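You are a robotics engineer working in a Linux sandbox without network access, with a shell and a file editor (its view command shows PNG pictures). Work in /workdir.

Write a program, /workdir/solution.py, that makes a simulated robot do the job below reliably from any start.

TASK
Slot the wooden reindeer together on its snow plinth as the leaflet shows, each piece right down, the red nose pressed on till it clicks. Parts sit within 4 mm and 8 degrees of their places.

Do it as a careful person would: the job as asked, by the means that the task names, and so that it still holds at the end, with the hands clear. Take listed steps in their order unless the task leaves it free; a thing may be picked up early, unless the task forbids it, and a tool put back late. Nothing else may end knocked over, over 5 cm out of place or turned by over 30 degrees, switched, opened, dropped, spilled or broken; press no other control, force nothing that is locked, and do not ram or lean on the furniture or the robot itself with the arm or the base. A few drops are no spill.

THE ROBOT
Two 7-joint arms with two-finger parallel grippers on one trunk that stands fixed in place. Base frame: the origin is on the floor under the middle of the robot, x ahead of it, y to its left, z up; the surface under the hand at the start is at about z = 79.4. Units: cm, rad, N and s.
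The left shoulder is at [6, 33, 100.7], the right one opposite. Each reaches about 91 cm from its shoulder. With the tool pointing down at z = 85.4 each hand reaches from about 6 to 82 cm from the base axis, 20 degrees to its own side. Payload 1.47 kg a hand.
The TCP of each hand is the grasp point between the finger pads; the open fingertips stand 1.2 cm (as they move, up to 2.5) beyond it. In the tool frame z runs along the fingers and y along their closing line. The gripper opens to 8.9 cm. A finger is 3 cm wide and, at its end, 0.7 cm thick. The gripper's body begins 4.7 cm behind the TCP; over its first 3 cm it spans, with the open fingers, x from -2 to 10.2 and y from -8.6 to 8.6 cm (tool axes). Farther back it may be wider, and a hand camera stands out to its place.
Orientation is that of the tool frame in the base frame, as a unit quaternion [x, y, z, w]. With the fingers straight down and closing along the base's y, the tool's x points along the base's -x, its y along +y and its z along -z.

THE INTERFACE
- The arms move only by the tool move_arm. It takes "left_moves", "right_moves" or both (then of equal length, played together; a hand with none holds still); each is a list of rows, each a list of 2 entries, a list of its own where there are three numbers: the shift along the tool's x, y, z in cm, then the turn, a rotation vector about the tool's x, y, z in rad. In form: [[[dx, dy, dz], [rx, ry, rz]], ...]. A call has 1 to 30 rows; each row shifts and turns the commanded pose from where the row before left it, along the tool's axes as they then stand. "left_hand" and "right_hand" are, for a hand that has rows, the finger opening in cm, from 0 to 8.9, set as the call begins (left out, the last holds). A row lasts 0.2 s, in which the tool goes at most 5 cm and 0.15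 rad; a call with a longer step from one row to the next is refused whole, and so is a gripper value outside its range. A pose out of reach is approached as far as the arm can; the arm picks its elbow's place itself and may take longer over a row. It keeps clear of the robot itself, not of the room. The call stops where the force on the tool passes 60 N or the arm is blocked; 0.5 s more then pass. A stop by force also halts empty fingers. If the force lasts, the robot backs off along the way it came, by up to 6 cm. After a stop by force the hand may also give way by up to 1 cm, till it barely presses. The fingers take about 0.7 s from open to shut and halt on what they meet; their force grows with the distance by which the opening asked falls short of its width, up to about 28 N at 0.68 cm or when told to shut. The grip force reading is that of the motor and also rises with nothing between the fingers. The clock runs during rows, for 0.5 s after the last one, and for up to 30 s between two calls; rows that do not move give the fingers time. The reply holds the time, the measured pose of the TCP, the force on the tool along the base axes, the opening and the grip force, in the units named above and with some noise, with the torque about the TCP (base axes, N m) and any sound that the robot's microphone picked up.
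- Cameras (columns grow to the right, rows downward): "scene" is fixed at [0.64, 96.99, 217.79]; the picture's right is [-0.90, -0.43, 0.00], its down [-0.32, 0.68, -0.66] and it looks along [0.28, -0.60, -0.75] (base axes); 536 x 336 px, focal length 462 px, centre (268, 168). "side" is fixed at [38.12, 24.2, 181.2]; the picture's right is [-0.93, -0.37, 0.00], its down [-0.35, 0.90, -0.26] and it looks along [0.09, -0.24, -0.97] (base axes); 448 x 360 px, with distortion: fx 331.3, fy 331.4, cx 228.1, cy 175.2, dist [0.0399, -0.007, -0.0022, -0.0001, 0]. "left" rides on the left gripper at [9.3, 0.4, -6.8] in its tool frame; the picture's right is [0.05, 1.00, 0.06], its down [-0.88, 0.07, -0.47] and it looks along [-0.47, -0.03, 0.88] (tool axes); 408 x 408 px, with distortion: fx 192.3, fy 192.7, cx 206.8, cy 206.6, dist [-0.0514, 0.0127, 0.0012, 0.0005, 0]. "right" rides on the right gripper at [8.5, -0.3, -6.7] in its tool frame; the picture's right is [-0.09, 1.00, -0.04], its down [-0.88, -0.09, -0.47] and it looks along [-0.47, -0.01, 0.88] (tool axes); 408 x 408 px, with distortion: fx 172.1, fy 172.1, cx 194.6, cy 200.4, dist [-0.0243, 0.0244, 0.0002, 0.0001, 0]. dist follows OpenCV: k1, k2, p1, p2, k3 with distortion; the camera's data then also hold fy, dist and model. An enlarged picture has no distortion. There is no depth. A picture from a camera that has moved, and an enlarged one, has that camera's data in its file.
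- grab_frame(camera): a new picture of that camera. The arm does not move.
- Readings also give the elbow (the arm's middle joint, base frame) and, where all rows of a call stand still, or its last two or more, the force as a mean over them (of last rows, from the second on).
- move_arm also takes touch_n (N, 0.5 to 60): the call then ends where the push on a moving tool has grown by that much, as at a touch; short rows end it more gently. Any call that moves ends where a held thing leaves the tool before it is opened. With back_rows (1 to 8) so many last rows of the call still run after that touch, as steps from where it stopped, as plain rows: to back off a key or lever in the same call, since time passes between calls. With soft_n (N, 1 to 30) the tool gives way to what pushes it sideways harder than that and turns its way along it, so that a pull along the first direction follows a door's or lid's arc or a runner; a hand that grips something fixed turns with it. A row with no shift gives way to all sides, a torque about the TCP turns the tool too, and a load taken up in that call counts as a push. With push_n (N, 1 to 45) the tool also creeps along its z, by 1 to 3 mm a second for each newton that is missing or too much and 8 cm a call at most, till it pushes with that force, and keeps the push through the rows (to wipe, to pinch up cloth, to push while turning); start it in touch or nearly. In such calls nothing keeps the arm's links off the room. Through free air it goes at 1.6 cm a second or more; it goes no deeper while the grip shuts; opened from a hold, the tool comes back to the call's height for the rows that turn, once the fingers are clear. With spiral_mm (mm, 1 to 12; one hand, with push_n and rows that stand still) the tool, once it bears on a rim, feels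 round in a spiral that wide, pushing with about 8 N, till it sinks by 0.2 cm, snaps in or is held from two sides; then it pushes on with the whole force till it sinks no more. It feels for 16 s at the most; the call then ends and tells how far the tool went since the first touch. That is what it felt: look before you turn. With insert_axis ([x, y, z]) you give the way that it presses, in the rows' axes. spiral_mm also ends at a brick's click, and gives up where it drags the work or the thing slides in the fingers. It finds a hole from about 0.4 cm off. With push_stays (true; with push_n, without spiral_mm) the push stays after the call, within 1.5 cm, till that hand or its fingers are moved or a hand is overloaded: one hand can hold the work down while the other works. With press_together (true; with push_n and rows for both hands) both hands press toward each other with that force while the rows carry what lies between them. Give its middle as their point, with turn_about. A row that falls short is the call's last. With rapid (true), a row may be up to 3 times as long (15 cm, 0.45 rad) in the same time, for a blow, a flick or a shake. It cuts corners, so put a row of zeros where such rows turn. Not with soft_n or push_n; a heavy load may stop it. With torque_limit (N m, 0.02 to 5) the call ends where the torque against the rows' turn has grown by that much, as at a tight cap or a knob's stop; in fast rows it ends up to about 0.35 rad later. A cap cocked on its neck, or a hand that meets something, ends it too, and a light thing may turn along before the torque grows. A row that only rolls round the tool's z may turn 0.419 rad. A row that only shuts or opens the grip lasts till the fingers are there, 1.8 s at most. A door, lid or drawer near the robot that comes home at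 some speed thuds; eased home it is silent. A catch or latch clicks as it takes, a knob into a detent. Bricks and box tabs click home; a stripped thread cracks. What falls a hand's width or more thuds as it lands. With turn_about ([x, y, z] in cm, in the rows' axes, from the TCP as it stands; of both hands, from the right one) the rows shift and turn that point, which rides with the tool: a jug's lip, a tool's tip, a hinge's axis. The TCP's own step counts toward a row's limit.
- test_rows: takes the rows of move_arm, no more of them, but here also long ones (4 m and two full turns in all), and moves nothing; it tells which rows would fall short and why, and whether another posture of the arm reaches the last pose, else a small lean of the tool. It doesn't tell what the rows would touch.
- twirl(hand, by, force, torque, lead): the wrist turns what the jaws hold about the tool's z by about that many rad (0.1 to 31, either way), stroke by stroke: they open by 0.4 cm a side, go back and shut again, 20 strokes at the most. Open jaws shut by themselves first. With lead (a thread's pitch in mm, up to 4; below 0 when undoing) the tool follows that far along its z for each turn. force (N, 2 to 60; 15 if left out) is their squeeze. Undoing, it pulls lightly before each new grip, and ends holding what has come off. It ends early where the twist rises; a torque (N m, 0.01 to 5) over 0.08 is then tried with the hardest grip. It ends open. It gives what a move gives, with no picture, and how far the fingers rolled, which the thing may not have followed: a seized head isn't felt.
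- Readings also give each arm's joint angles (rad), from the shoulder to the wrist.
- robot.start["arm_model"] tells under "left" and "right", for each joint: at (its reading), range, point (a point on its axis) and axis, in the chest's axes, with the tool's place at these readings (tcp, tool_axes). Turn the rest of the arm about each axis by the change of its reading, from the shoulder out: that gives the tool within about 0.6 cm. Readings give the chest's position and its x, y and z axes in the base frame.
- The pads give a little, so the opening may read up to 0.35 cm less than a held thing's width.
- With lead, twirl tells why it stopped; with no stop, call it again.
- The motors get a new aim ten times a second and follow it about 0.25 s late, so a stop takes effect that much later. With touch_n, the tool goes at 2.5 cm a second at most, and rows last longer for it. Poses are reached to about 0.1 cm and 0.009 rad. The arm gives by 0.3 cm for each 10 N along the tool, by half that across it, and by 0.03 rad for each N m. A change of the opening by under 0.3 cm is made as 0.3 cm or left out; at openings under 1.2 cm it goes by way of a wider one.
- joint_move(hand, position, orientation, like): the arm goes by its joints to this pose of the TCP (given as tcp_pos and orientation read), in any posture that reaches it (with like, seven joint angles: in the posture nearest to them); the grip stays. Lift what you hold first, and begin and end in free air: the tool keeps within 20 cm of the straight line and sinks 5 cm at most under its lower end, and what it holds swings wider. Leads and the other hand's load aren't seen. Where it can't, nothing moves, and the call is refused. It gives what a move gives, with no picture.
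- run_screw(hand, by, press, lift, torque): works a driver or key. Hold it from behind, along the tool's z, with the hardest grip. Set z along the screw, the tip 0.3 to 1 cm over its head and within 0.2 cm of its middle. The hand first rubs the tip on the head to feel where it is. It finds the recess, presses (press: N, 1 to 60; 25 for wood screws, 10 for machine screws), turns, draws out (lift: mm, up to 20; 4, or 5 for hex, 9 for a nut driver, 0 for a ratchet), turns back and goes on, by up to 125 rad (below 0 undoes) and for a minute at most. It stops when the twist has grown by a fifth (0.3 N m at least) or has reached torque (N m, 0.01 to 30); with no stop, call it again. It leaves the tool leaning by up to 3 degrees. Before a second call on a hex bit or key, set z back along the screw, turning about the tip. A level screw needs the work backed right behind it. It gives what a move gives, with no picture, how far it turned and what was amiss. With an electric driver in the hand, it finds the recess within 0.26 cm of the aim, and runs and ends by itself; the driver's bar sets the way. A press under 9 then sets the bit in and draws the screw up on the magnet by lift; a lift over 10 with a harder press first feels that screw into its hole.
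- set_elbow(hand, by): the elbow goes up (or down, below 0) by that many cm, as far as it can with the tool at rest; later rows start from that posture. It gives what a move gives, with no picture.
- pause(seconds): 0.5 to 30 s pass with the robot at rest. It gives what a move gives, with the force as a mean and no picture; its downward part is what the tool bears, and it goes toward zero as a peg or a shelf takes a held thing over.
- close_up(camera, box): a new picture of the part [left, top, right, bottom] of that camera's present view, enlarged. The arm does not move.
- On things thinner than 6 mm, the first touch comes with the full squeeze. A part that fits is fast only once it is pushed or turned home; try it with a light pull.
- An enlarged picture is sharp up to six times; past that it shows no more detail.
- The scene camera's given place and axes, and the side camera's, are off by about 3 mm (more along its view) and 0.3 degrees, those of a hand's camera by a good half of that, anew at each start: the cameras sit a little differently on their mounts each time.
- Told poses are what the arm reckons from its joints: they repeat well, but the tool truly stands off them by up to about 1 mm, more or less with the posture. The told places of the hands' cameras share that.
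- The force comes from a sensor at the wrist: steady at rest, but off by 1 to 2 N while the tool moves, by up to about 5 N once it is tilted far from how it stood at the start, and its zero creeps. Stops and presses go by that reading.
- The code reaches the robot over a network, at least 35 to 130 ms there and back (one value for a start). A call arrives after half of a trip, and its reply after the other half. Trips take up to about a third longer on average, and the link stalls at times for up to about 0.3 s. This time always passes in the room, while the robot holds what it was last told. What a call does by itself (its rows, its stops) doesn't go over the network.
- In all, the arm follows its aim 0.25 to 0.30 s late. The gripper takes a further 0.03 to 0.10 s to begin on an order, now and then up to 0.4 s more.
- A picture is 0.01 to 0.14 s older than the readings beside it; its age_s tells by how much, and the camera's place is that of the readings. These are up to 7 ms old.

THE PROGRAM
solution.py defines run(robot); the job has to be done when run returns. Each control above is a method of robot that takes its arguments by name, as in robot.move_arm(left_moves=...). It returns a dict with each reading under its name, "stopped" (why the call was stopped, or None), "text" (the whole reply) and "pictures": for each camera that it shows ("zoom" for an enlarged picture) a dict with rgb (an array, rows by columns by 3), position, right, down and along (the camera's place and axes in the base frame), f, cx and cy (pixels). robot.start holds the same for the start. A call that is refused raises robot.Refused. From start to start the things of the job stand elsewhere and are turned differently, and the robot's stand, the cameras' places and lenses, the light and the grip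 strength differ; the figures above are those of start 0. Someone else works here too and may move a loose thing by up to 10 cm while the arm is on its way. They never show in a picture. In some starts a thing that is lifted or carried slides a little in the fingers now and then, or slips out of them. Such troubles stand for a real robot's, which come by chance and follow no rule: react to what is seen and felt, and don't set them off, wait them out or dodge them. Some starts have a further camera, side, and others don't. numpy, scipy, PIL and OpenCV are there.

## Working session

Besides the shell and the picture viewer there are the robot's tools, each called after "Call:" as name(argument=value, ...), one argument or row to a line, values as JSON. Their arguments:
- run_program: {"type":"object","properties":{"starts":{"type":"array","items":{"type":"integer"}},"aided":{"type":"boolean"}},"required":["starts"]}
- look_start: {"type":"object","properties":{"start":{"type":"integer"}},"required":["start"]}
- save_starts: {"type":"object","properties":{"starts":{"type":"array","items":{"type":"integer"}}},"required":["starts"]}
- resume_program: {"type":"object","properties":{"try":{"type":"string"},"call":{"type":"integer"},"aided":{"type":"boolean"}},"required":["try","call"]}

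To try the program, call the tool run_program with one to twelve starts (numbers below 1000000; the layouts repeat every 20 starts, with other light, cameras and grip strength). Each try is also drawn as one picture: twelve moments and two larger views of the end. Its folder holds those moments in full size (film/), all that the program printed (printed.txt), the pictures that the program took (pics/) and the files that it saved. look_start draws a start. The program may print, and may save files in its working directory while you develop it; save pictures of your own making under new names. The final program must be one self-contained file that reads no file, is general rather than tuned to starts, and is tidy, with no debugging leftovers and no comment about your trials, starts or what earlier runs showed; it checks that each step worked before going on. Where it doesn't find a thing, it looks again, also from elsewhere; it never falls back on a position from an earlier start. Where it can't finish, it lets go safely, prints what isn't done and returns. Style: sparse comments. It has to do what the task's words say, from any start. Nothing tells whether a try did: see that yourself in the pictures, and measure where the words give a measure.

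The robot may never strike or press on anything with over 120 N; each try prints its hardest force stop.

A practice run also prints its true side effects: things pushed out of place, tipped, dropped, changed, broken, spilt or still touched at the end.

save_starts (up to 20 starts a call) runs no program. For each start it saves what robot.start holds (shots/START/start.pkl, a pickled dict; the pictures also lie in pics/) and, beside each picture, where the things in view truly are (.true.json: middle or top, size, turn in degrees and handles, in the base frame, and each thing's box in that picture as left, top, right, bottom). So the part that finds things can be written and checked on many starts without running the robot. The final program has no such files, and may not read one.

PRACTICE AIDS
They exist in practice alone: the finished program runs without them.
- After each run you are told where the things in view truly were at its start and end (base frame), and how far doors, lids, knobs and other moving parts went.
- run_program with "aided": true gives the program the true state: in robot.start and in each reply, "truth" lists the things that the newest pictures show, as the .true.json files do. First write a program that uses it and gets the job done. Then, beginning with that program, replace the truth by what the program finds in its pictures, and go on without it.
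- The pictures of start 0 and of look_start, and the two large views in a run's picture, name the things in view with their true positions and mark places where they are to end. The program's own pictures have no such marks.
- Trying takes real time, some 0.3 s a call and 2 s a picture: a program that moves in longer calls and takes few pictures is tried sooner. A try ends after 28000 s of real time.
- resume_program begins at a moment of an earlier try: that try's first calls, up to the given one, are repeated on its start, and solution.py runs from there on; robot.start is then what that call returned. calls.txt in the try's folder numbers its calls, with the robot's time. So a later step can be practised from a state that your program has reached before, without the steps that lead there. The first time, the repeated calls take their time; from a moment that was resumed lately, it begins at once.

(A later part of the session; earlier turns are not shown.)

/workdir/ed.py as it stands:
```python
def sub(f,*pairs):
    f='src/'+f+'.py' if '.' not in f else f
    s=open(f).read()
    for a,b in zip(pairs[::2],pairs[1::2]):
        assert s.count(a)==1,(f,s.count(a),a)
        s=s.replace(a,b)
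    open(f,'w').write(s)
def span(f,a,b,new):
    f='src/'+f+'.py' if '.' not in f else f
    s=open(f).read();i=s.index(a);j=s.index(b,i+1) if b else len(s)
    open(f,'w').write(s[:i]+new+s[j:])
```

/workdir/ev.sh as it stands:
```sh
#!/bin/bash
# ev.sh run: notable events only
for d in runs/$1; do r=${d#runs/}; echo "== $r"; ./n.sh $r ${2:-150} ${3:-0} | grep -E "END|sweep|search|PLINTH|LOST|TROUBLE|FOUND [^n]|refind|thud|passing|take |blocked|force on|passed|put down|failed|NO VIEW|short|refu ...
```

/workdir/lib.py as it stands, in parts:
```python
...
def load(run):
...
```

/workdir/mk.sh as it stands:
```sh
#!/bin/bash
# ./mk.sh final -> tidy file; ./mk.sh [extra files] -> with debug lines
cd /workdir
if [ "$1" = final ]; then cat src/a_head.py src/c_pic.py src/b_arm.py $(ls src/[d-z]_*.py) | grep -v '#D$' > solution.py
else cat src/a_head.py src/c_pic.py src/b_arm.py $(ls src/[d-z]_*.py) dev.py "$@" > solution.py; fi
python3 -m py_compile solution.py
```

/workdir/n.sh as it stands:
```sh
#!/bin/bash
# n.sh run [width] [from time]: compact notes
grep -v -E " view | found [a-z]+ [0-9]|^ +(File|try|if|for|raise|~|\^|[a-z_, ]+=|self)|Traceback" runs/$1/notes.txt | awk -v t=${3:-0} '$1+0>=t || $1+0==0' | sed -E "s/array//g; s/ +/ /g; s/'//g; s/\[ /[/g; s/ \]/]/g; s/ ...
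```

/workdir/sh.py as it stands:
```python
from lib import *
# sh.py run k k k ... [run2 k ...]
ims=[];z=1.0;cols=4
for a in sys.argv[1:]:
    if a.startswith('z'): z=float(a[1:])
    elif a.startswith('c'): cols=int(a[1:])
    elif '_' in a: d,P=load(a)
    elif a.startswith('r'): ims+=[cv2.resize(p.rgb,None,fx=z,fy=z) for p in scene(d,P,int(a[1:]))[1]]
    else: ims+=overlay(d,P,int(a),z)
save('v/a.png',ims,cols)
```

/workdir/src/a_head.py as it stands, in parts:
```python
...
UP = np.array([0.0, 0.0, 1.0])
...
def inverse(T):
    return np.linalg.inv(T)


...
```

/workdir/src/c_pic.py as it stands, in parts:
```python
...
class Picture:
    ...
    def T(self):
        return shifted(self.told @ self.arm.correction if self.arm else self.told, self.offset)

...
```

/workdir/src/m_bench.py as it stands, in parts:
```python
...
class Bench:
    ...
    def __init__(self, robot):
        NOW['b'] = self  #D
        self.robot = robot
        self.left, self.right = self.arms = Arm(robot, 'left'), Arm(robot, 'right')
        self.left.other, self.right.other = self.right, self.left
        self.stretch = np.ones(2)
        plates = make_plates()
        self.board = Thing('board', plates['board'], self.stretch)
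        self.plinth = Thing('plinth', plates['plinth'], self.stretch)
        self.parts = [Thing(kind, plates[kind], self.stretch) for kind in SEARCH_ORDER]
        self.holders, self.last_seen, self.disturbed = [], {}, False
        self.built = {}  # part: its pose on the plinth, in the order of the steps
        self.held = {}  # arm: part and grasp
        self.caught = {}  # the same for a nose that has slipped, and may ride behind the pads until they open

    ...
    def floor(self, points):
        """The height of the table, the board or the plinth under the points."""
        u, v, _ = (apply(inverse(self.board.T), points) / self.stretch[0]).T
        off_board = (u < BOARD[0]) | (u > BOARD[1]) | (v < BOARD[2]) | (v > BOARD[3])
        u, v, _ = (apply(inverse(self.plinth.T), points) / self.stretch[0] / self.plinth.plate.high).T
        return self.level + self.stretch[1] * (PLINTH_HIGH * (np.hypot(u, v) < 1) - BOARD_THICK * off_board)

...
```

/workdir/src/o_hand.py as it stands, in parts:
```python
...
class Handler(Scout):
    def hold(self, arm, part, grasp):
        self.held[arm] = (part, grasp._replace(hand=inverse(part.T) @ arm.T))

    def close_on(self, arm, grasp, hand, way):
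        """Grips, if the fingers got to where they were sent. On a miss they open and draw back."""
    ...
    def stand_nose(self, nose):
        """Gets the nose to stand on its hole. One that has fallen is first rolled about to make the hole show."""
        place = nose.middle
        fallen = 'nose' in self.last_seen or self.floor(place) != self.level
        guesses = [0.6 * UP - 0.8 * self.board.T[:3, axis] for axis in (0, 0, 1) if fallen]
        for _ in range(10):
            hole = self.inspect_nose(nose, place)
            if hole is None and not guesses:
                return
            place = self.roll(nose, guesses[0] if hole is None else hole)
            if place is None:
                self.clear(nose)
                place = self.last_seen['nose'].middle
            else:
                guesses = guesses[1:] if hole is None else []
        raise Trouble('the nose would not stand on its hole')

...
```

View /workdir/runs/041_start154/film.png

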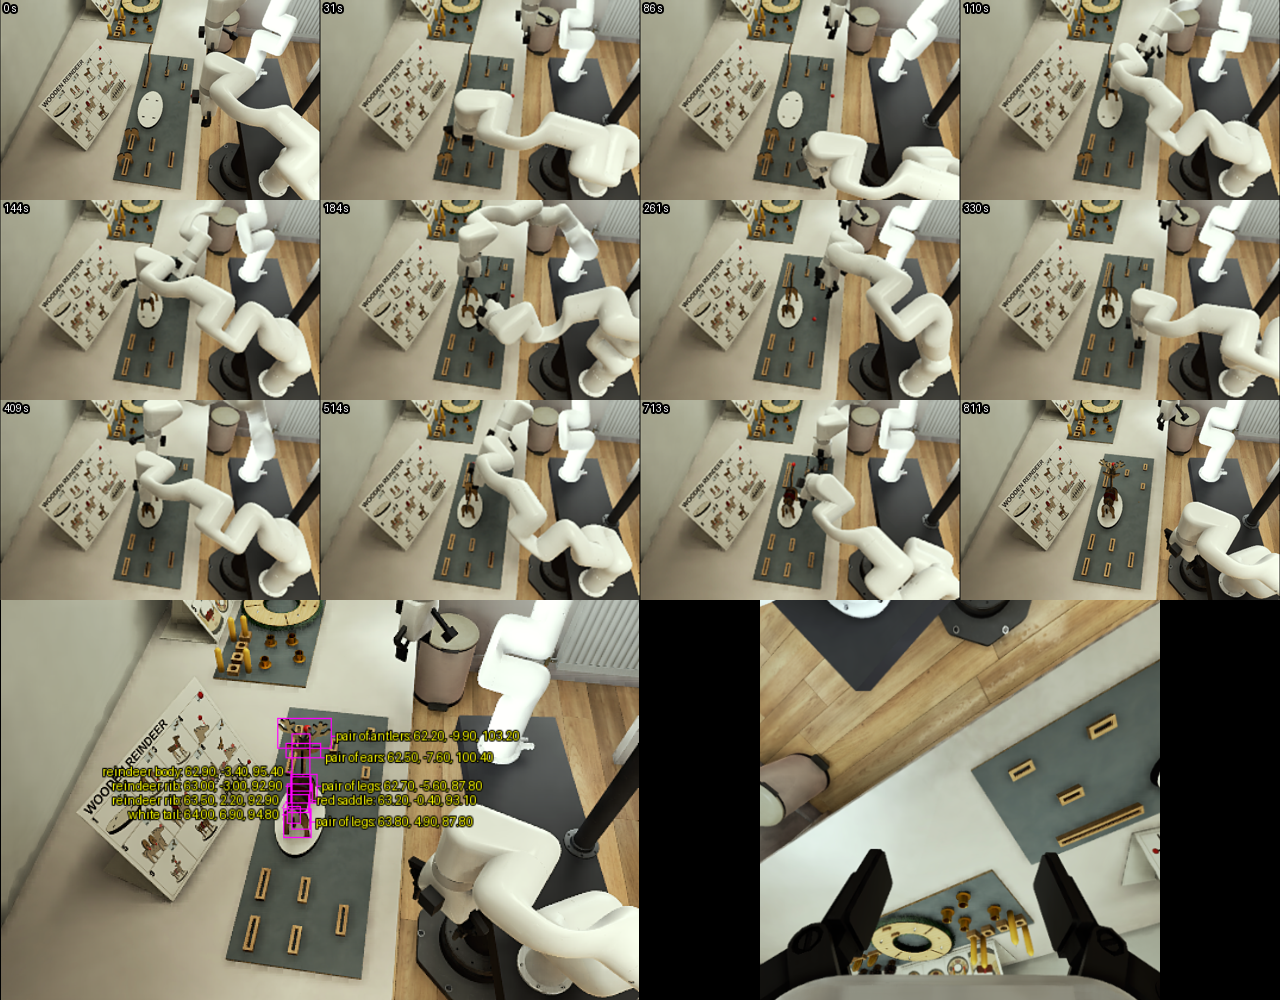

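```bash
cd /workdir && for r in 041_start148 041_start154; do ./n.sh $r 190 200 | grep -E "nose|hole|roll" | awk '$1+0<450' | grep -vE "^ *[0-9.]+ (nose [0-9]|piece)" | head -24; echo; done; python3 sh.py 041_start148 $(grep -m1 -E "confirm nose" runs/041_start148/notes.txt | grep -oE '#[0-9]+' | tr -d '#')
```

```text
 231.5 FOUND nose 1.0 [3.17 -17.66 .8] y [. 1. .] z [. 0 1.] true [-.02 -.06 -.13] 0
 231.5 hole .0 -5.09 [.67 -.73 .1] 95.77 true [-.02 -.06 -.13] 0 #25
 241.2 pick nose right ball .0 tip [. 0 .26] [. 1. .] [. 0 -1.] z [. 0 -1.]
 245.7 confirm nose #26 .0 [48] [. 0 . 0 . .]
 245.7 LOST nose has been moved [3.17 -17.66 .81]
 245.7 TROUBLE the nose has been moved
 277.8 FOUND nose .87 [3.98 -11.59 .8] y [. 1. .] z [. 0 1.] true [.05 -.01 -.13] 0
 277.8 search nose [-8.87 15.13 -29.45 -5.45] #39 cpu 32 s 298 MB
 306.0 FOUND nose 1.0 [4. -11.61 .82] y [. 1. .] z [. 0 1.] true [.03 -.04 -.11] 0
 306.0 hole .0 -6.58 [.67 -.73 .1] 95.77 true [.03 -.04 -.11] 0 #40
 306.0 roll right [49.04 -5.9 85.19]
 320.5 rolled [.03 .07 -.02] [.13 .27 .22] [-.3 .8 6.3] true [-.17 -3.84 -.31] 33
 334.2 FOUND nose 1.0 [.94 -11.4 .81] y [. 1. .] z [. 0 1.] true [-.04 .02 -.12] 0
 334.2 hole .0 -6.48 [.67 -.73 .1] 95.77 true [-.04 .02 -.12] 0 #41
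 334.2 roll right [49.27 -2.83 85.18]
 347.6 rolled [.08 -.04 -.01] [.08 .2 .2] [-.6 .4 4.8] true [-.14 -3.68 -.22] 40
 364.6 FOUND nose 1.0 [-4.65 -11.51 .96] y [. 1. .] z [. 0 1.] true [-.01 .01 .03] 145
 364.6 hole 18.41 -4.11 [.45 -.36 .81] 144.43 true [-.01 .01 .03] 145 #42
 364.6 roll None None
 364.6 pick nose left ball .0 tip [. 0 .26] [. -1. .] [. 0 -1.] z [. 0 -1.]
 378.2 confirm nose #43 1.0 [48] [.03 0 -.02 0 . .]
 383.7 put down nose [-. -. 1.] [. . -1.]
 410.7 FOUND nose 1.0 [-4.09 -12.61 .92] y [. 1. .] z [. 0 1.] true [-.01 -.04 -.01] 145
 410.7 hole 23.86 -6.32 [.45 -.4 .8] 142.66 true [-.01 -.04 -.01] 145 #44

 210.8 FOUND nose 1.0 [12.24 -20.43 -.14] y [. 1. .] z [. 0 1.] true [.03 0  -.11] 0
 210.8 hole 1.92 -4.24 [-.82 .54 .17] 99.68 true [.03 0  -.11] 0 #25
 210.8 roll None None
 210.8 pick nose right ball .54 tip [0 -.9 .23] [1. 0 .] [. 0 -1.] z [. 0 -1.]
 221.7 confirm nose #26 1.0 [48] [-.04 -.11 -.04 0 . .]
 226.7 put down nose [-. -. 1.] [. . -1.]
 266.1 FOUND nose 1.0 [-3.96 -12.67 .76] y [. 1. .] z [. 0 1.] true [.02 -.01 -.12] 0
 266.1 hole .0 -6.98 [.67 -.73 .1] 95.77 true [.02 -.01 -.12] 0 #27
 266.1 roll left [51.25 6.99 82.18]
 285.2 rolled [.04 -.01 -.09] [.05 -.15 .18] [-.3 -.2 5.7] true [-.28 -3.21 -.22] 48
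 304.4 FOUND nose .92 [-7.09 -13.72 .86] y [. 1. .] z [. 0 1.] true [.03 -.08 -.02] 73
 304.4 hole .0 -7.06 [.67 -.73 .1] 95.77 true [.03 -.08 -.02] 73 #28
 304.4 roll left [50.57 10.22 82.28]
 317.1 rolled [.06 -.01 -.07] [.11 -.15 -.08] [-.5 .9 6.4] true [-.17 -1.88 -.02] 139
 330.2 FOUND nose 1.0 [-9.11 -13.83 .92] y [. 1. .] z [. 0 1.] true [.06 -.06 .04] 146
 330.2 hole 25.43 -7.06 [.51 -.05 .86] 149.28 true [.06 -.06 .04] 146 #29
 330.2 roll left [52.83 10.06 82.34]
 342.9 rolled [.06 .05 -.09] [.23 .02 -.27] [-.1 .5 4.7] true [-2.44 .14 .04] 2
 354.5 FOUND nose 1.0 [-9.24 -11.41 .82] y [. 1. .] z [. 0 1.] true [-.03 -.02 -.06] 0
 354.5 hole .0 -7.1 [.67 -.73 .1] 95.77 true [-.03 -.02 -.06] 0 #30
 354.5 pick nose right ball .0 tip [. 0 .23] [. 1. .] [. 0 -1.] z [. 0 -1.]
 369.0 confirm nose #31 1.0 [48] [. -.01 0 0 . .]
```

View /workdir/v/a.png

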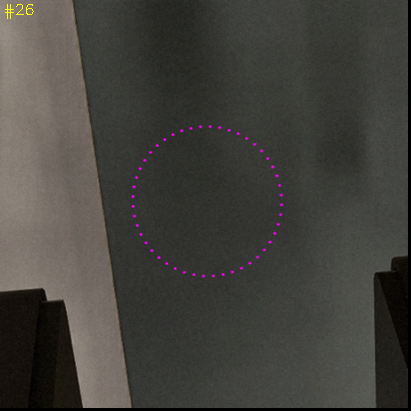

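```bash
cd /workdir && python3 - <<'E'
from ed import *
sub('o_hand','''        place = nose.middle
        fallen = 'nose' in self.last_seen or self.floor(place) != self.level
        guesses = [0.6 * UP - 0.8 * self.board.T[:3, axis] for axis in (0, 0, 1) if fallen]
''','''        place, (u, v, _) = nose.middle, self.board.T[:3, :3].T
        fallen = nose in self.handled or self.floor(place) != self.level
        guesses = [0.8 * way + 0.6 * UP for way in (-u, -u, v) if fallen]
''','''        self.held[arm] = (part, grasp._replace(hand=inverse(part.T) @ arm.T))
''','''        self.held[arm] = (part, grasp._replace(hand=inverse(part.T) @ arm.T))
        self.handled.add(part)
''')
sub('m_bench','''        self.holders, self.last_seen, self.disturbed = [], {}, False
''','''        self.holders, self.last_seen, self.handled, self.disturbed = [], {}, set(), False
''')
E
./mk.sh
```

```text
(no output)
```

Call:
run_program(
  starts=[155,158,159,161,162,163,164,165,166,169,172,177],
  aided=true,
)

```text
start 155: the program ran to its end; ended at 577 s after 400 calls; force stops 0; side effects: none; picture: runs/042_start155/film.png
truly, at the start (base frame, cm): pair of legs middle [64.1, 28.7, 82.1], turned -167.0 degrees; pair of legs middle [63.2, 15.7, 82.1], turned -91.0 degrees; reindeer rib middle [51.5, 27.7, 79.1], turned 79.0 degrees; reindeer rib middle [52.1, 15.6, 79.1], turned 86.0 degrees; red saddle middle [45.9, 21.6, 79.4], turned 90.0 degrees; white tail middle [42.5, -19.7, 79.0], turned 89.0 degrees; pair of ears middle [40.6, -33.1, 78.0], turned 86.0 degrees; pair of antlers middle [50.3, -28.7, 81.0], turned 86.0 degrees; reindeer body middle [60.6, -27.7, 82.1], turned -92.0 degrees; red nose middle [48.5, -18.4, 77.1], turned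 -163.0 degrees; reindeer board middle [52.8, -4.0, 76.5], turned -91.0 degrees; snow plinth middle [57.3, -3.1, 77.1], turned -91.0 degrees; reindeer leaflet middle [79.6, -4.8, 89.2], turned -92.0 degrees
truly, at the end (base frame, cm): pair of legs middle [57.5, 2.1, 82.7], turned 179.0 degrees; pair of legs middle [57.3, -8.3, 82.7], turned 179.0 degrees; reindeer rib middle [57.4, -0.5, 87.9], turned -1.0 degrees; reindeer rib middle [57.3, -5.7, 87.9], turned -1.0 degrees; red saddle middle [57.3, -3.1, 88.2], turned 179.0 degrees; white tail middle [57.5, 4.1, 89.8], turned -1.0 degrees; pair of ears middle [57.2, -10.1, 95.5], turned -1.0 degrees; pair of antlers middle [57.2, -12.4, 98.3], turned -1.0 degrees; reindeer body middle [57.3, -6.0, 90.4], turned -91.0 degrees; red nose middle [57.1, -16.5, 95.8], turned -148.0 degrees; brass candle cup middle [64.8, -58.3, 77.9], turned -73.0 degrees
The reindeer is built.

start 158: the program ran to its end; ended at 689 s after 451 calls; force stops 0; side effects: none; picture: runs/042_start158/film.png
truly, at the start (base frame, cm): pair of legs middle [68.7, 22.8, 76.8], turned 1.0 degrees; pair of legs middle [65.6, 11.3, 76.8], turned -175.0 degrees; reindeer rib middle [61.2, 23.3, 74.0], turned 77.0 degrees; reindeer rib middle [57.1, 12.4, 74.0], turned 77.0 degrees; red saddle middle [49.8, 19.9, 74.3], turned 77.0 degrees; white tail middle [39.9, -18.2, 73.9], turned 77.0 degrees; pair of ears middle [36.9, -31.0, 73.0], turned 77.0 degrees; pair of antlers middle [46.8, -27.5, 75.8], turned 77.0 degrees; reindeer body middle [56.3, -30.1, 76.8], turned -103.0 degrees; red nose middle [43.2, -11.3, 72.2], turned 76.0 degrees; reindeer leaflet middle [78.7, -16.6, 83.1], turned -100.0 degrees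; snow plinth middle [56.7, -5.8, 72.2], turned -103.0 degrees; reindeer board middle [52.4, -5.7, 71.6], turned -103.0 degrees; beeswax candle middle [66.4, -54.1, 75.7], turned -150.0 degrees; brass candle cup middle [60.6, -56.2, 72.8], turned -77.0 degrees; brass candle cup middle [52.0, -55.7, 72.8], turned -126.0 degrees
truly, at the end (base frame, cm): pair of legs middle [57.9, -1.1, 77.4], turned -13.0 degrees; pair of legs middle [55.7, -10.6, 77.4], turned 167.0 degrees; reindeer rib middle [56.3, -8.2, 82.2], turned -13.0 degrees; reindeer rib middle [57.3, -3.5, 82.2], turned 167.0 degrees; red saddle middle [56.8, -5.9, 82.5], turned 167.0 degrees; white tail middle [58.3, 0.7, 84.0], turned -13.0 degrees; pair of ears middle [55.3, -12.3, 89.3], turned 167.0 degrees; pair of antlers middle [54.8, -14.4, 91.9], turned -13.0 degrees; reindeer body middle [56.2, -8.5, 84.6], turned -103.0 degrees; red nose middle [54.0, -18.2, 89.6], turned 77.0 degrees; brass candle cup middle [52.0, -55.7, 72.8], turned -126.0 degrees; brass candle cup middle [53.0, -62.7, 72.8], turned -101.0 degrees; brass candle cup middle [60.6, -56.2, 72.8], turned -77.0 degrees; beeswax candle middle [66.4, -54.1, 75.7], turned -150.0 degrees; reindeer board middle [52.4, -5.7, 71.6], turned -103.0 degrees
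The reindeer is built.

start 159: the program ran to its end; ended at 613 s after 414 calls; force stops 0; side effects: none; picture: runs/042_start159/film.png
truly, at the start (base frame, cm): pair of legs middle [61.5, 34.5, 82.2], turned -9.0 degrees; pair of legs middle [64.1, 21.1, 82.2], turned 6.0 degrees; reindeer rib middle [52.6, 30.6, 79.2], turned 100.0 degrees; reindeer rib middle [52.6, 19.1, 79.2], turned 109.0 degrees; red saddle middle [44.6, 23.3, 79.5], turned 100.0 degrees; white tail middle [50.5, -16.5, 79.1], turned 100.0 degrees; pair of ears middle [51.5, -30.7, 78.1], turned 99.0 degrees; pair of antlers middle [59.0, -22.8, 81.2], turned 96.0 degrees; reindeer body middle [70.8, -21.0, 82.2], turned -80.0 degrees; red nose middle [56.1, -11.7, 77.2], turned 133.0 degrees; snow plinth middle [61.4, 2.0, 77.2], turned -80.0 degrees; reindeer board middle [57.4, 0.3, 76.5], turned -80.0 degrees
truly, at the end (base frame, cm): pair of legs middle [60.6, 6.7, 82.8], turned 10.0 degrees; pair of legs middle [62.3, -3.1, 82.8], turned 10.0 degrees; reindeer rib middle [61.0, 4.3, 88.1], turned -170.0 degrees; reindeer rib middle [61.9, -0.6, 88.1], turned -170.0 degrees; red saddle middle [61.4, 1.8, 88.4], turned 10.0 degrees; white tail middle [60.2, 8.6, 90.1], turned -170.0 degrees; pair of ears middle [62.6, -4.8, 95.9], turned -170.0 degrees; pair of antlers middle [63.0, -7.0, 98.7], turned 10.0 degrees; reindeer body middle [61.9, -0.9, 90.7], turned -80.0 degrees; red nose middle [63.7, -10.9, 96.2], turned 134.0 degrees
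The reindeer is built.

start 161: the program ran to its end; ended at 608 s after 411 calls; force stops 0; side effects: none; picture: runs/042_start161/film.png
truly, at the start (base frame, cm): pair of legs middle [68.8, 27.5, 78.1], turned 6.0 degrees; pair of legs middle [65.3, 14.4, 78.1], turned 20.0 degrees; reindeer rib middle [57.5, 29.1, 75.3], turned 68.0 degrees; reindeer rib middle [56.3, 16.7, 75.3], turned 76.0 degrees; red saddle middle [48.8, 24.6, 75.6], turned 76.0 degrees; white tail middle [37.8, -14.8, 75.2], turned 76.0 degrees; pair of ears middle [36.3, -27.3, 74.3], turned 82.0 degrees; pair of antlers middle [46.8, -24.3, 77.1], turned 77.0 degrees; reindeer body middle [54.7, -27.4, 78.1], turned -104.0 degrees; red nose middle [41.3, -4.1, 73.5], turned -19.0 degrees; reindeer board middle [51.1, -2.1, 72.9], turned -104.0 degrees; snow plinth middle [55.6, -2.2, 73.5], turned -104.0 degrees
truly, at the end (base frame, cm): pair of legs middle [56.8, 2.7, 78.7], turned -14.0 degrees; pair of legs middle [54.4, -7.1, 78.7], turned -14.0 degrees; reindeer rib middle [56.2, 0.2, 83.5], turned -14.0 degrees; reindeer rib middle [55.0, -4.7, 83.5], turned 166.0 degrees; red saddle middle [55.6, -2.2, 83.8], turned 166.0 degrees; white tail middle [57.2, 4.6, 85.4], turned -14.0 degrees; pair of ears middle [53.9, -8.9, 90.7], turned 166.0 degrees; pair of antlers middle [53.4, -11.1, 93.3], turned 166.0 degrees; reindeer body middle [54.9, -5.0, 85.9], turned -104.0 degrees; red nose middle [52.5, -15.0, 91.0], turned -20.0 degrees; brass candle cup middle [55.6, -53.4, 74.2], turned -157.0 degrees; brass candle cup middle [59.3, -61.8, 74.2], turned -91.0 degrees; beeswax candle middle [66.6, -59.5, 77.1], turned -157.0 degrees; brass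 candle cup middle [48.9, -70.4, 74.2], turned -131.0 degrees
The reindeer is built.

start 162: the program ran to its end; ended at 601 s after 411 calls; force stops 0; side effects: none; picture: runs/042_start162/film.png
truly, at the start (base frame, cm): pair of legs middle [72.4, 18.8, 74.2], turned 69.0 degrees; pair of legs middle [68.0, 9.9, 74.2], turned 154.0 degrees; reindeer rib middle [62.4, 22.6, 71.5], turned 75.0 degrees; reindeer rib middle [59.7, 12.1, 71.5], turned 75.0 degrees; red saddle middle [54.1, 19.0, 71.8], turned 80.0 degrees; white tail middle [42.2, -17.1, 71.4], turned 75.0 degrees; pair of ears middle [36.3, -29.3, 70.5], turned 75.0 degrees; pair of antlers middle [50.4, -26.0, 73.2], turned 77.0 degrees; reindeer body middle [57.8, -29.0, 74.2], turned -105.0 degrees; red nose middle [40.9, -7.3, 69.7], turned -27.0 degrees; snow plinth middle [58.8, -5.5, 69.7], turned -105.0 degrees; brass candle cup middle [57.5, -53.4, 70.3], turned -126.0 degrees; reindeer board middle [54.6, -5.3, 69.1], turned -105.0 degrees; brass candle cup middle [64.3, -55.7, 70.3], turned -95.0 degrees; beeswax candle middle [69.7, -58.7, 72.9], turned -56.0 degrees; reindeer leaflet middle [82.5, -3.1, 80.5], turned -104.0 degrees
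truly, at the end (base frame, cm): pair of legs middle [59.9, -0.9, 74.8], turned -14.0 degrees; pair of legs middle [57.6, -10.1, 74.8], turned 166.0 degrees; reindeer rib middle [59.3, -3.2, 79.4], turned 166.0 degrees; reindeer rib middle [58.1, -7.8, 79.4], turned 166.0 degrees; red saddle middle [58.7, -5.5, 79.7], turned 166.0 degrees; white tail middle [60.4, 0.8, 81.3], turned -15.0 degrees; pair of ears middle [57.1, -11.7, 86.4], turned -15.0 degrees; pair of antlers middle [56.6, -13.8, 89.0], turned 166.0 degrees; reindeer body middle [58.1, -8.1, 81.8], turned -104.0 degrees; red nose middle [55.7, -17.4, 86.7], turned -27.0 degrees; brass candle cup middle [57.5, -53.4, 70.3], turned -126.0 degrees; brass candle cup middle [53.4, -62.9, 70.3], turned -75.0 degrees; brass candle cup middle [64.3, -55.7, 70.3], turned -95.0 degrees
The reindeer is built.

start 163: the program ran to its end; ended at 947 s after 681 calls; force stops 0; side effects: none; picture: runs/042_start163/film.png
truly, at the start (base frame, cm): pair of legs middle [64.3, 23.5, 78.8], turned 93.0 degrees; pair of legs middle [64.6, 15.8, 78.8], turned 156.0 degrees; reindeer rib middle [55.6, 26.7, 76.1], turned 95.0 degrees; reindeer rib middle [54.2, 17.4, 76.1], turned 89.0 degrees; red saddle middle [47.9, 21.8, 76.4], turned 83.0 degrees; white tail middle [41.9, -17.5, 76.0], turned 83.0 degrees; pair of ears middle [41.9, -29.9, 75.1], turned 77.0 degrees; pair of antlers middle [49.9, -26.2, 77.9], turned 83.0 degrees; reindeer body middle [59.7, -27.7, 78.8], turned -97.0 degrees; red nose middle [36.8, -12.6, 73.5], turned 140.0 degrees; reindeer board middle [53.2, -3.7, 73.7], turned -97.0 degrees; snow plinth middle [57.6, -3.3, 74.3], turned -97.0 degrees; reindeer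 leaflet middle [83.2, -9.9, 85.3], turned -103.0 degrees
truly, at the end (base frame, cm): pair of legs middle [58.3, 1.6, 79.4], turned 173.0 degrees; pair of legs middle [57.1, -8.2, 79.4], turned 173.0 degrees; reindeer rib middle [58.0, -0.9, 84.1], turned 173.0 degrees; reindeer rib middle [57.4, -5.7, 84.1], turned 173.0 degrees; red saddle middle [57.7, -3.3, 84.4], turned -7.0 degrees; white tail middle [58.5, 3.4, 85.9], turned 173.0 degrees; pair of ears middle [56.9, -10.0, 91.1], turned -7.0 degrees; pair of antlers middle [56.6, -12.1, 93.7], turned 173.0 degrees; reindeer body middle [57.4, -6.1, 86.5], turned -97.0 degrees; red nose middle [56.1, -16.0, 91.4], turned -132.0 degrees; brass candle cup middle [61.0, -59.2, 75.1], turned -83.0 degrees
The reindeer is built.

start 164: the program ran to its end; ended at 592 s after 417 calls; force stops 0; side effects: none; picture: runs/042_start164/film.png
truly, at the start (base frame, cm): pair of legs middle [56.8, 28.6, 83.3], turned 136.0 degrees; pair of legs middle [55.8, 18.8, 83.3], turned 129.0 degrees; reindeer rib middle [45.7, 30.4, 80.5], turned 97.0 degrees; reindeer rib middle [44.9, 20.2, 80.5], turned 68.0 degrees; red saddle middle [38.4, 26.0, 80.8], turned 85.0 degrees; white tail middle [34.2, -13.3, 80.4], turned 85.0 degrees; pair of ears middle [33.1, -26.5, 79.4], turned 85.0 degrees; pair of antlers middle [42.5, -21.6, 82.3], turned 85.0 degrees; reindeer body middle [50.1, -23.6, 83.3], turned -93.0 degrees; red nose middle [37.7, -13.4, 78.6], turned -32.0 degrees; reindeer board middle [44.8, 0.9, 78.0], turned -95.0 degrees; snow plinth middle [49.1, 1.5, 78.6], turned -95.0 degrees
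truly, at the end (base frame, cm): pair of legs middle [49.6, 6.3, 83.9], turned 175.0 degrees; pair of legs middle [48.7, -3.4, 83.9], turned 175.0 degrees; reindeer rib middle [49.3, 3.9, 88.8], turned 175.0 degrees; reindeer rib middle [48.9, -1.0, 88.8], turned -5.0 degrees; red saddle middle [49.1, 1.4, 89.1], turned 175.0 degrees; white tail middle [49.7, 8.2, 90.7], turned -5.0 degrees; pair of ears middle [48.6, -5.2, 96.1], turned 175.0 degrees; pair of antlers middle [48.4, -7.4, 98.8], turned -5.0 degrees; reindeer body middle [48.9, -1.3, 91.2], turned -95.0 degrees; red nose middle [48.1, -11.2, 96.4], turned -108.0 degrees; brass candle cup middle [57.5, -47.7, 79.4], turned -61.0 degrees; brass candle cup middle [57.1, -54.7, 79.4], turned -51.0 degrees; brass candle cup middle [66.2, -50.6, 79.4], turned -55.0 degrees; brass candle cup middle [61.3, -59.5, 79.4], turned -77.0 degrees; beeswax candle middle [66.6, -56.9, 82.0], turned -83.0 degrees
The reindeer is built.

start 165: the program ran to its end; ended at 626 s after 416 calls; force stops 0; side effects: none; picture: runs/042_start165/film.png
truly, at the start (base frame, cm): pair of legs middle [54.5, 25.0, 88.5], turned -98.0 degrees; pair of legs middle [52.8, 12.6, 88.5], turned 132.0 degrees; reindeer rib middle [43.8, 26.8, 85.5], turned 81.0 degrees; reindeer rib middle [41.7, 15.9, 85.5], turned 81.0 degrees; red saddle middle [35.6, 22.0, 85.8], turned 81.0 degrees; white tail middle [28.7, -17.8, 85.4], turned 81.0 degrees; pair of ears middle [26.7, -31.1, 84.4], turned 81.0 degrees; pair of antlers middle [38.6, -25.3, 87.4], turned 98.0 degrees; reindeer body middle [46.5, -28.6, 88.4], turned -99.0 degrees; red nose middle [25.3, -12.8, 83.5], turned -179.0 degrees; snow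 plinth middle [44.9, -3.7, 83.5], turned -99.0 degrees; reindeer board middle [40.4, -4.0, 82.8], turned -99.0 degrees; reindeer leaflet middle [69.4, -4.4, 95.3], turned -90.0 degrees
truly, at the end (base frame, cm): pair of legs middle [45.7, 1.2, 89.1], turned -8.0 degrees; pair of legs middle [44.3, -8.7, 89.1], turned 171.0 degrees; reindeer rib middle [45.4, -1.3, 94.3], turned 172.0 degrees; reindeer rib middle [44.7, -6.2, 94.3], turned -8.0 degrees; red saddle middle [45.0, -3.8, 94.6], turned -8.0 degrees; white tail middle [46.0, 3.1, 96.2], turned -8.0 degrees; pair of ears middle [44.0, -10.5, 101.9], turned 172.0 degrees; pair of antlers middle [43.7, -12.7, 104.8], turned 171.0 degrees; reindeer body middle [44.6, -6.6, 96.8], turned -98.0 degrees; red nose middle [43.1, -16.6, 102.3], turned -178.0 degrees; brass candle cup middle [50.4, -60.4, 84.2], turned -140.0 degrees; brass candle cup middle [56.7, -59.8, 84.2], turned -128.0 degrees; snow plinth middle [45.0, -3.7, 83.5], turned -99.0 degrees; reindeer board middle [40.4, -4.0, 82.8], turned -99.0 degrees; beeswax candle middle [64.1, -58.5, 86.9], turned -99.0 degrees
The reindeer is built.

start 166: the program ran to its end; ended at 686 s after 468 calls; force stops 0; side effects: none; picture: runs/042_start166/film.png
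truly, at the start (base frame, cm): pair of legs middle [71.6, 18.0, 71.6], turned -17.0 degrees; pair of legs middle [66.9, 10.4, 71.6], turned 175.0 degrees; reindeer rib middle [65.3, 23.7, 68.8], turned 55.0 degrees; reindeer rib middle [59.0, 14.8, 68.8], turned 55.0 degrees; red saddle middle [55.1, 24.2, 69.1], turned 55.0 degrees; white tail middle [30.3, -7.0, 68.7], turned 62.0 degrees; pair of ears middle [26.7, -17.1, 67.7], turned 66.0 degrees; pair of antlers middle [35.2, -17.6, 70.6], turned 55.0 degrees; reindeer body middle [44.4, -24.0, 71.5], turned -124.0 degrees; red nose middle [31.2, -1.4, 66.9], turned 3.0 degrees; reindeer leaflet middle [65.4, -20.4, 77.6], turned -124.0 degrees; reindeer board middle [48.1, 0.1, 66.3], turned -125.0 degrees; snow plinth middle [52.0, -1.5, 66.9], turned -125.0 degrees; beeswax candle middle [44.0, -50.5, 70.2], turned -172.0 degrees
truly, at the end (base frame, cm): pair of legs middle [54.9, 2.3, 72.1], turned -35.0 degrees; pair of legs middle [49.5, -5.5, 72.1], turned 145.0 degrees; reindeer rib middle [53.5, 0.3, 76.9], turned 145.0 degrees; reindeer rib middle [50.8, -3.6, 76.9], turned -35.0 degrees; red saddle middle [52.2, -1.6, 77.2], turned 145.0 degrees; white tail middle [55.9, 3.8, 78.8], turned 145.0 degrees; pair of ears middle [48.4, -6.9, 84.0], turned 145.0 degrees; pair of antlers middle [47.3, -8.6, 86.7], turned 145.0 degrees; reindeer body middle [50.6, -3.8, 79.3], turned -125.0 degrees; red nose middle [45.1, -11.7, 84.3], turned 3.0 degrees; beeswax candle middle [44.0, -50.5, 70.2], turned -172.0 degrees; brass candle cup middle [37.1, -49.7, 67.7], turned -179.0 degrees; brass candle cup middle [38.2, -56.2, 67.7], turned -128.0 degrees; beeswax candle middle [44.4, -60.2, 70.2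], turned -95.0 degrees; beeswax candle middle [49.6, -59.1, 70.2], turned -141.0 degrees; brass candle cup middle [22.9, -57.4, 67.7], turned -105.0 degrees
The reindeer is built.

start 169: the program ran to its end; ended at 614 s after 422 calls; force stops 0; side effects: none; picture: runs/042_start169/film.png
truly, at the start (base frame, cm): pair of legs middle [61.2, 32.5, 85.7], turned 105.0 degrees; pair of legs middle [65.3, 23.5, 85.7], turned -15.0 degrees; reindeer rib middle [51.3, 30.8, 82.7], turned 95.0 degrees; reindeer rib middle [56.4, 19.3, 82.7], turned 104.0 degrees; red saddle middle [46.7, 22.7, 83.0], turned 103.0 degrees; white tail middle [54.6, -20.4, 82.6], turned 104.0 degrees; pair of ears middle [59.4, -33.3, 81.6], turned 110.0 degrees; pair of antlers middle [66.4, -26.3, 84.6], turned 102.0 degrees; reindeer body middle [77.3, -24.0, 85.7], turned -76.0 degrees; red nose middle [53.3, -14.5, 80.7], turned -75.0 degrees; reindeer board middle [60.9, -1.4, 80.0], turned -76.0 degrees; snow plinth middle [65.3, 0.7, 80.7], turned -76.0 degrees
truly, at the end (base frame, cm): pair of legs middle [64.0, 6.1, 86.3], turned -166.0 degrees; pair of legs middle [66.6, -4.6, 86.3], turned 14.0 degrees; reindeer rib middle [64.7, 3.4, 91.6], turned 14.0 degrees; reindeer rib middle [66.0, -2.0, 91.6], turned -166.0 degrees; red saddle middle [65.4, 0.7, 91.9], turned -166.0 degrees; white tail middle [63.5, 8.2, 93.6], turned 13.0 degrees; pair of ears middle [67.1, -6.6, 99.3], turned -166.0 degrees; pair of antlers middle [67.7, -9.0, 102.2], turned -166.0 degrees; reindeer body middle [66.1, -2.3, 94.1], turned -76.0 degrees; red nose middle [68.7, -13.2, 99.6], turned 43.0 degrees
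The reindeer is built.

start 172: the program ran to its end; ended at 604 s after 402 calls; force stops 0; side effects: none; picture: runs/042_start172/film.png
truly, at the start (base frame, cm): pair of legs middle [58.2, 13.1, 86.5], turned -167.0 degrees; pair of legs middle [57.2, 3.6, 86.5], turned 21.0 degrees; reindeer rib middle [49.4, 16.1, 83.5], turned 81.0 degrees; reindeer rib middle [45.0, 4.8, 83.5], turned 75.0 degrees; red saddle middle [37.0, 11.4, 83.8], turned 71.0 degrees; white tail middle [29.0, -30.3, 83.4], turned 86.0 degrees; pair of ears middle [31.0, -42.9, 82.4], turned 76.0 degrees; pair of antlers middle [37.2, -38.8, 85.4], turned 91.0 degrees; reindeer body middle [50.0, -41.6, 86.4], turned -99.0 degrees; red nose middle [26.3, -33.7, 81.5], turned -22.0 degrees; snow plinth middle [48.5, -15.5, 81.5], turned -99.0 degrees; reindeer board middle [43.9, -15.7, 80.9], turned -99.0 degrees; reindeer leaflet middle [79.3, -11.1, 93.7], turned -93.0 degrees
truly, at the end (base frame, cm): pair of legs middle [49.4, -10.4, 87.0], turned 171.0 degrees; pair of legs middle [47.8, -20.8, 87.0], turned -9.0 degrees; reindeer rib middle [49.0, -13.0, 92.2], turned -8.0 degrees; reindeer rib middle [48.2, -18.2, 92.2], turned 171.0 degrees; red saddle middle [48.6, -15.6, 92.5], turned -9.0 degrees; white tail middle [49.7, -8.4, 94.2], turned 171.0 degrees; pair of ears middle [47.5, -22.7, 99.8], turned -9.0 degrees; pair of antlers middle [47.2, -25.0, 102.6], turned 172.0 degrees; reindeer body middle [48.2, -18.5, 94.7], turned -99.0 degrees; red nose middle [46.6, -29.1, 100.1], turned -66.0 degrees; reindeer board middle [43.9, -15.8, 80.9], turned -99.0 degrees; snow plinth middle [48.6, -15.6, 81.5], turned -99.0 degrees
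The reindeer is built.

start 177: the program ran to its end; ended at 629 s after 438 calls; force stops 0; side effects: none; picture: runs/042_start177/film.png
truly, at the start (base frame, cm): pair of legs middle [80.0, 32.5, 85.4], turned 12.0 degrees; pair of legs middle [78.0, 22.5, 85.4], turned 163.0 degrees; reindeer rib middle [70.3, 35.4, 82.3], turned 76.0 degrees; reindeer rib middle [67.3, 23.3, 82.3], turned 76.0 degrees; red saddle middle [59.3, 31.7, 82.6], turned 76.0 degrees; white tail middle [48.1, -10.3, 82.2], turned 76.0 degrees; pair of ears middle [43.2, -23.3, 81.1], turned 86.0 degrees; pair of antlers middle [55.7, -20.7, 84.3], turned 76.0 degrees; reindeer body middle [68.5, -22.9, 85.3], turned -105.0 degrees; red nose middle [50.6, -2.9, 80.2], turned -159.0 degrees; reindeer board middle [62.0, 3.3, 79.6], turned -104.0 degrees; snow plinth middle [66.8, 3.3, 80.2], turned -104.0 degrees
truly, at the end (base frame, cm): pair of legs middle [68.2, 8.3, 86.0], turned -14.0 degrees; pair of legs middle [65.6, -2.1, 86.0], turned 166.0 degrees; reindeer rib middle [67.5, 5.7, 91.3], turned 166.0 degrees; reindeer rib middle [66.2, 0.5, 91.3], turned 166.0 degrees; red saddle middle [66.9, 3.0, 91.6], turned -14.0 degrees; white tail middle [68.7, 10.3, 93.3], turned 167.0 degrees; pair of ears middle [65.1, -4.0, 99.1], turned 166.0 degrees; pair of antlers middle [64.6, -6.4, 102.0], turned 166.0 degrees; reindeer body middle [66.2, 0.1, 93.9], turned -104.0 degrees; red nose middle [63.6, -10.5, 99.5], turned -160.0 degrees; brass candle cup middle [61.5, -50.5, 80.9], turned -84.0 degrees; brass candle cup middle [61.1, -61.5, 80.9], turned -64.0 degrees
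The reindeer is built.
```

```bash
cd /workdir; ./ev.sh '042_*' 150 | grep -vE "END|NO VIEW" | head -70; cat runs/042*/fault.txt; python3 - <<'E'
import pickle,glob,numpy as np
for f in sorted(glob.glob('runs/04[012]*/log.pkl')):
    C=pickle.load(open(f,'rb'))['calls']
    p=[c['arguments'].get('push_n') for c in C if c['side']=='right' and c['arguments'].get('push_n',0)>5]
    print(f[14:17],max(p),len(p),end=' | ')
E
```

```text
== 042_start155
== 042_start158
 337.5 ! left move_arm [.1 1.3 .] heard: thud | row 4 left hand: the held thing left the tool; the commanded pose is now the measured one
 337.5 LOST rib slipped out of the fingers [-12.57 -2.24 23.23]
 337.5 TROUBLE the rib slipped out of the fingers
 364.5 FOUND rib .97 [-12.28 -6.9 .28] y [0 -.03 1.] z [.96 -.27 -.01] true [-.07 .05 .06] 90
 364.5 search rib [-25.41 -1.41 -14.39 9.61] #49 cpu 48 s 286 MB
 421.1 passing 2.97 2
 448.1 take right tip [-2. 0 1.77] [. 0 -1.] [-3.68 -10.94 8.56] [-.07 -.7 -.71]
== 042_start159
 439.8 sweep left -1.53 [-.08 1.08 1.53 .98 -1.13 1.81 -2.02] [.11 .72 .72 1.04 -.44 1.53 -2.25]
== 042_start161
== 042_start162
== 042_start163
 237.8 roll None None
 252.4 put down nose [-. . 1.] [. . -1.]
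 287.1 roll left [46.73 3.71 74.23]
 315.3 roll left [47.05 6.41 74.31]
 340.0 roll left [44.89 4.83 74.32]
 450.8 TROUBLE the nose did not go in
 450.8 put down nose [-. -. 1.] [. . -1.]
 501.8 search nose [-15.99 8.01 -24.38 -.38] #85 cpu 43 s 288 MB
 514.9 roll left [46.7 3.85 74.32]
 541.3 roll left [44.77 4.2 74.42]
== 042_start164
== 042_start165
== 042_start166
 388.9 ! left move_arm [.1 .4 .6] heard: thud | row 11 left hand: the held thing left the tool; the commanded pose is now the measured one
 388.9 LOST rib slipped out of the fingers [-9.42 -.56 17.89]
 388.9 TROUBLE the rib slipped out of the fingers
 418.9 FOUND rib .96 [-17.31 -8.17 .29] y [.02 -.02 1.] z [-.49 .87 .03] true [.01 .02 .05] 90
 418.9 search rib [-22.3 1.7 -12.62 11.38] #62 cpu 59 s 284 MB
 418.9 passing 2.92 2
 452.4 take right tip [-2. 0 1.78] [. 0 -1.] [-3.78 -10.85 17.24] [-.07 -.71 -.7]
== 042_start169
 261.5 sweep right -2.17 [-.45 1.37 1.85 .81 -.73 1.67 -1.22] [-.26 .88 .6 .83 .45 1.6 -1.65]
== 042_start172
 56.3 refused it found no way there; nothing moved
 87.1 refused it found no way there; nothing moved
 89.4 refused it found no way there; nothing moved
 89.4 refused it found no way there; nothing moved
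 89.4 travel failed right [2.7 .83 2.52 2.41 .35 1.6 -2.74] [-2.55 .97 2.09 2.63 .02 .96 2.61]
== 042_start177
 272.9 refused it found no way there; nothing moved
 585.8 refused it found no way there; nothing moved
128 38 9 | 135 18 4 | 141 22 5 | 142 18 4 | 144 18 4 | 145 26 6 | 146 14 3 | 149 18 4 | 147 38 9 | 148 10 2 | 150 22 5 | 151 38 9 | 152 38 9 | 153 10 2 | 154 42 10 | 156 10 2 | 157 14 3 | 160 30 7 | 155 6 1 | 158 10 2 | 159 18 4 | 161 14 3 | 162 18 4 | 163 18 4 | 164 26 6 | 165 42 10 | 166 6 1 | 169 14 3 | 172 14 3 | 177 30 7 | 
```

```bash
cd /workdir && for r in 041_start154 042_start165; do ./n.sh $r 150 | grep -E " nose [0-9]+ |snap|click" | tail -6; echo; done; ./n.sh 042_start163 170 230 | grep -E "FOUND|hole|roll|down " | awk '$1+0<570' | cut -c1-130 | sed 's/y \[. 1. .\] z \[. 0 1.\]//'
```

```text
 429.7 nose 26 [-1.1 -1.4 25.3] [-.8 2.1 25.1] [.03 0 -.15] [.02 0 -.01]
 432.8 nose 30 [-.4 -1.9 29.9] [-2.4 3.2 30.6] [.04 -.02 -.17] [.04 0 -.01]
 435.7 nose 34 [-.9 -2.1 34.1] [-1.4 3.4 33.9] [.05 -.02 -.19] [.04 0 -.02]
 438.6 nose 38 [-2.2 -2.6 37.4] [-1.9 2.9 37.8] [.07 -.02 -.18] [.05 .01 -.02]
 441.5 ! right move_arm [-1.4 -3.3 40.9] heard: snap
 441.5 nose 42 [-1.4 -3.3 40.9] [-1.2 3.8 42.1] [.05 -.04 -.3] [.04 .02 -.02]

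 286.3 nose 26 [-.6 -1.1 25.9] [-.5 1.7 26.5] [.03 0 -.12] [.07 -.02 -.03]
 289.4 nose 30 [-.7 -2.3 29.8] [-.4 .7 29.5] [.05 .03 -.13] [.07 0 -.03]
 292.3 nose 34 [-.4 -3.2 34.6] [-.7 2.3 34.5] [.02 .03 -.14] [.07 0 -.04]
 295.3 nose 38 [. -1.5 37.1] [-.3 1.5 37.6] [.01 .02 -.15] [.06 0 -.04]
 298.2 ! right move_arm [-1.5 -3.4 41.5] heard: snap
 298.2 nose 42 [-1.5 -3.4 41.5] [-.5 3.1 42.6] [.05 -.01 -.28] [.08 0 -.04]

 237.8 FOUND nose 1.0 [11.89 -19.44 -.08]  true [.02 -.03 -.1] 0
 237.8 hole 2.18 -3.25 [-.68 .72 .12] 97.15 true [.02 -.03 -.1] 0 #33
 237.8 roll None None
 252.4 put down nose [-. . 1.] [. . -1.]
 287.1 FOUND nose 1.0 [-3.7 -11.67 .74]  true [-.01 -.04 -.07] 0
 287.1 hole .0 -5.82 [.67 -.73 .1] 95.77 true [-.01 -.04 -.07] 0 #35
 287.1 roll left [46.73 3.71 74.23]
 303.1 rolled [-.01 -.08 -.11] [-.07 .07 .05] [-.6 .4 5.2] true [-.31 -2.74 -.17] 64
 315.3 FOUND nose .96 [-6.41 -11.69 .83]  true [.01 -.05 .01] 66
 315.3 hole .0 -6.43 [.67 -.73 .1] 95.77 true [.01 -.05 .01] 66 #36
 315.3 roll left [47.05 6.41 74.31]
 327.8 rolled [.01 -.09 -.07] [.1 .08 -.21] [1.1 -.1 2.7] true [-.29 -1.95 .01] 173
 340.0 FOUND nose 1.0 [-8.24 -11.62 .84]  true [.01 -.04 .02] 180
 340.0 hole 44.38 -6.21 [-.05 .06 1.] 175.56 true [.01 -.04 .02] 180 #37
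 340.0 roll left [44.89 4.83 74.32]
 355.3 rolled [.04 .09 -.17] [-.26 -.31 .35] [-.9 -1.7 6.9] true [3.01 2.26 -.08] 32
 366.9 FOUND nose .99 [-5.9 -13.93 .83]  true [.02 -.07 .02] 66
 366.9 hole .0 -6.06 [.67 -.73 .1] 95.77 true [.02 -.07 .02] 66 #38
 401.2 down [.05 .9 .] [-.04 .03 .9 -.18 .08 .02]
 407.8 down [.09 .82 .] [.08 .04 .82 .16 -.22 .31]
 414.6 down [.2 .87 .] [. .2 .87 -.28 0 -.1]
 421.5 down [.04 .88 .] [-.04 -.02 .88 -.26 0 -.1]
 428.5 down [.03 .85 .] [.02 -.03 .85 -.11 .02 1.1]
 435.4 down [.07 .82 .] [.07 .03 .82 .23 -.29 -.87]
 442.3 down [.15 .89 .] [.04 .14 .89 -.11 .01 .04]
 449.2 down [.05 .81 .] [.01 -.05 .81 -.1 .01 .03]
 450.8 put down nose [-. -. 1.] [. . -1.]
 501.8 FOUND nose .94 [-3.84 -11.73 .83]  true [-.05 -.09 .01] 66
 514.9 FOUND nose .99 [-3.83 -11.71 .84]  true [-.04 -.1  .02] 66
 514.9 hole .0 -6.49 [.67 -.73 .1] 95.77 true [-.04 -.1  .02] 66 #86
 514.9 roll left [46.7 3.85 74.32]
 527.5 rolled [.1 -.1 -.07] [.11 -.08 -.05] [.2 .3 3.9] true [-.24 -1.9  .02] 127
 541.3 FOUND nose 1.0 [-5.83 -11.83 .93]  true [.01 -.01 .12] 121
 541.3 hole 16.8 -5.52 [-.81 .09 .58] 125.76 true [.01 -.01 .12] 121 #87
 541.3 roll left [44.77 4.2 74.42]
 553.7 rolled [.05 -.03 -.17] [.05 -.17 -.27] [-.2 -.5 3.9] true [1.81 -.11 .12] 7
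 564.3 FOUND nose 1.0 [-5.63 -13.75 .77]  true [-.02 .04 -.04] 0
 564.3 hole .0 -6.23 [.67 -.73 .1] 95.77 true [-.02 .04 -.04] 0 #88
```

```bash
cd /workdir && python3 - <<'E'
import pickle,glob,numpy as np,json
seen={}
for f in sorted(glob.glob('runs/0[2-4]*/notes.txt')):
    n=int(f.split('start')[1].split('/')[0])
    for l in open(f):
        if ' found nose' in l:
            seen[n]=(l.split('[')[1].split(']')[0].split()[-1],l.strip().split()[-1].strip(')'));break
print({n:v for n,v in seen.items() if n%20 in(3,14) or v[1]!='0'})
E
```

```text
{103: ('-0.06', '0'), 14: ('-0.19', '122'), 34: ('-0.03', '180'), 74: ('-0.08', '5'), 123: ('-0.04', '0'), 134: ('-0.06', '146'), 143: ('-0.3', '0'), 154: ('-0.22', '0'), 163: ('-0.12', '0')}
```

Call:
save_starts(
  starts=[1003,1023,1043,1063,1083,1103,1123,1143,1014,1034,1054,1074,1094,1114,1134,1154],
)

```text
shots/1003: start.pkl, pics/000_scene.true.json, pics/000_right.true.json, pics/000_left.true.json, pics/000_side.true.json
shots/1023: start.pkl, pics/000_scene.true.json, pics/000_right.true.json, pics/000_left.true.json, pics/000_side.true.json
shots/1043: start.pkl, pics/000_scene.true.json, pics/000_right.true.json, pics/000_left.true.json, pics/000_side.true.json
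shots/1063: start.pkl, pics/000_scene.true.json, pics/000_right.true.json, pics/000_left.true.json, pics/000_side.true.json
shots/1083: start.pkl, pics/000_scene.true.json, pics/000_right.true.json, pics/000_left.true.json, pics/000_side.true.json
shots/1103: start.pkl, pics/000_scene.true.json, pics/000_right.true.json, pics/000_left.true.json, pics/000_side.true.json
shots/1123: start.pkl, pics/000_scene.true.json, pics/000_right.true.json, pics/000_left.true.json, pics/000_side.true.json
shots/1143: start.pkl, pics/000_scene.true.json, pics/000_right.true.json, pics/000_left.true.json, pics/000_side.true.json
shots/1014: start.pkl, pics/000_scene.true.json, pics/000_right.true.json, pics/000_left.true.json, pics/000_side.true.json
shots/1034: start.pkl, pics/000_scene.true.json, pics/000_right.true.json, pics/000_left.true.json, pics/000_side.true.json
shots/1054: start.pkl, pics/000_scene.true.json, pics/000_right.true.json, pics/000_left.true.json, pics/000_side.true.json
shots/1074: start.pkl, pics/000_scene.true.json, pics/000_right.true.json, pics/000_left.true.json, pics/000_side.true.json
shots/1094: start.pkl, pics/000_scene.true.json, pics/000_right.true.json, pics/000_left.true.json, pics/000_side.true.json
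shots/1114: start.pkl, pics/000_scene.true.json, pics/000_right.true.json, pics/000_left.true.json, pics/000_side.true.json
shots/1134: start.pkl, pics/000_scene.true.json, pics/000_right.true.json, pics/000_left.true.json, pics/000_side.true.json
shots/1154: start.pkl, pics/000_scene.true.json, pics/000_right.true.json, pics/000_left.true.json, pics/000_side.true.json
```

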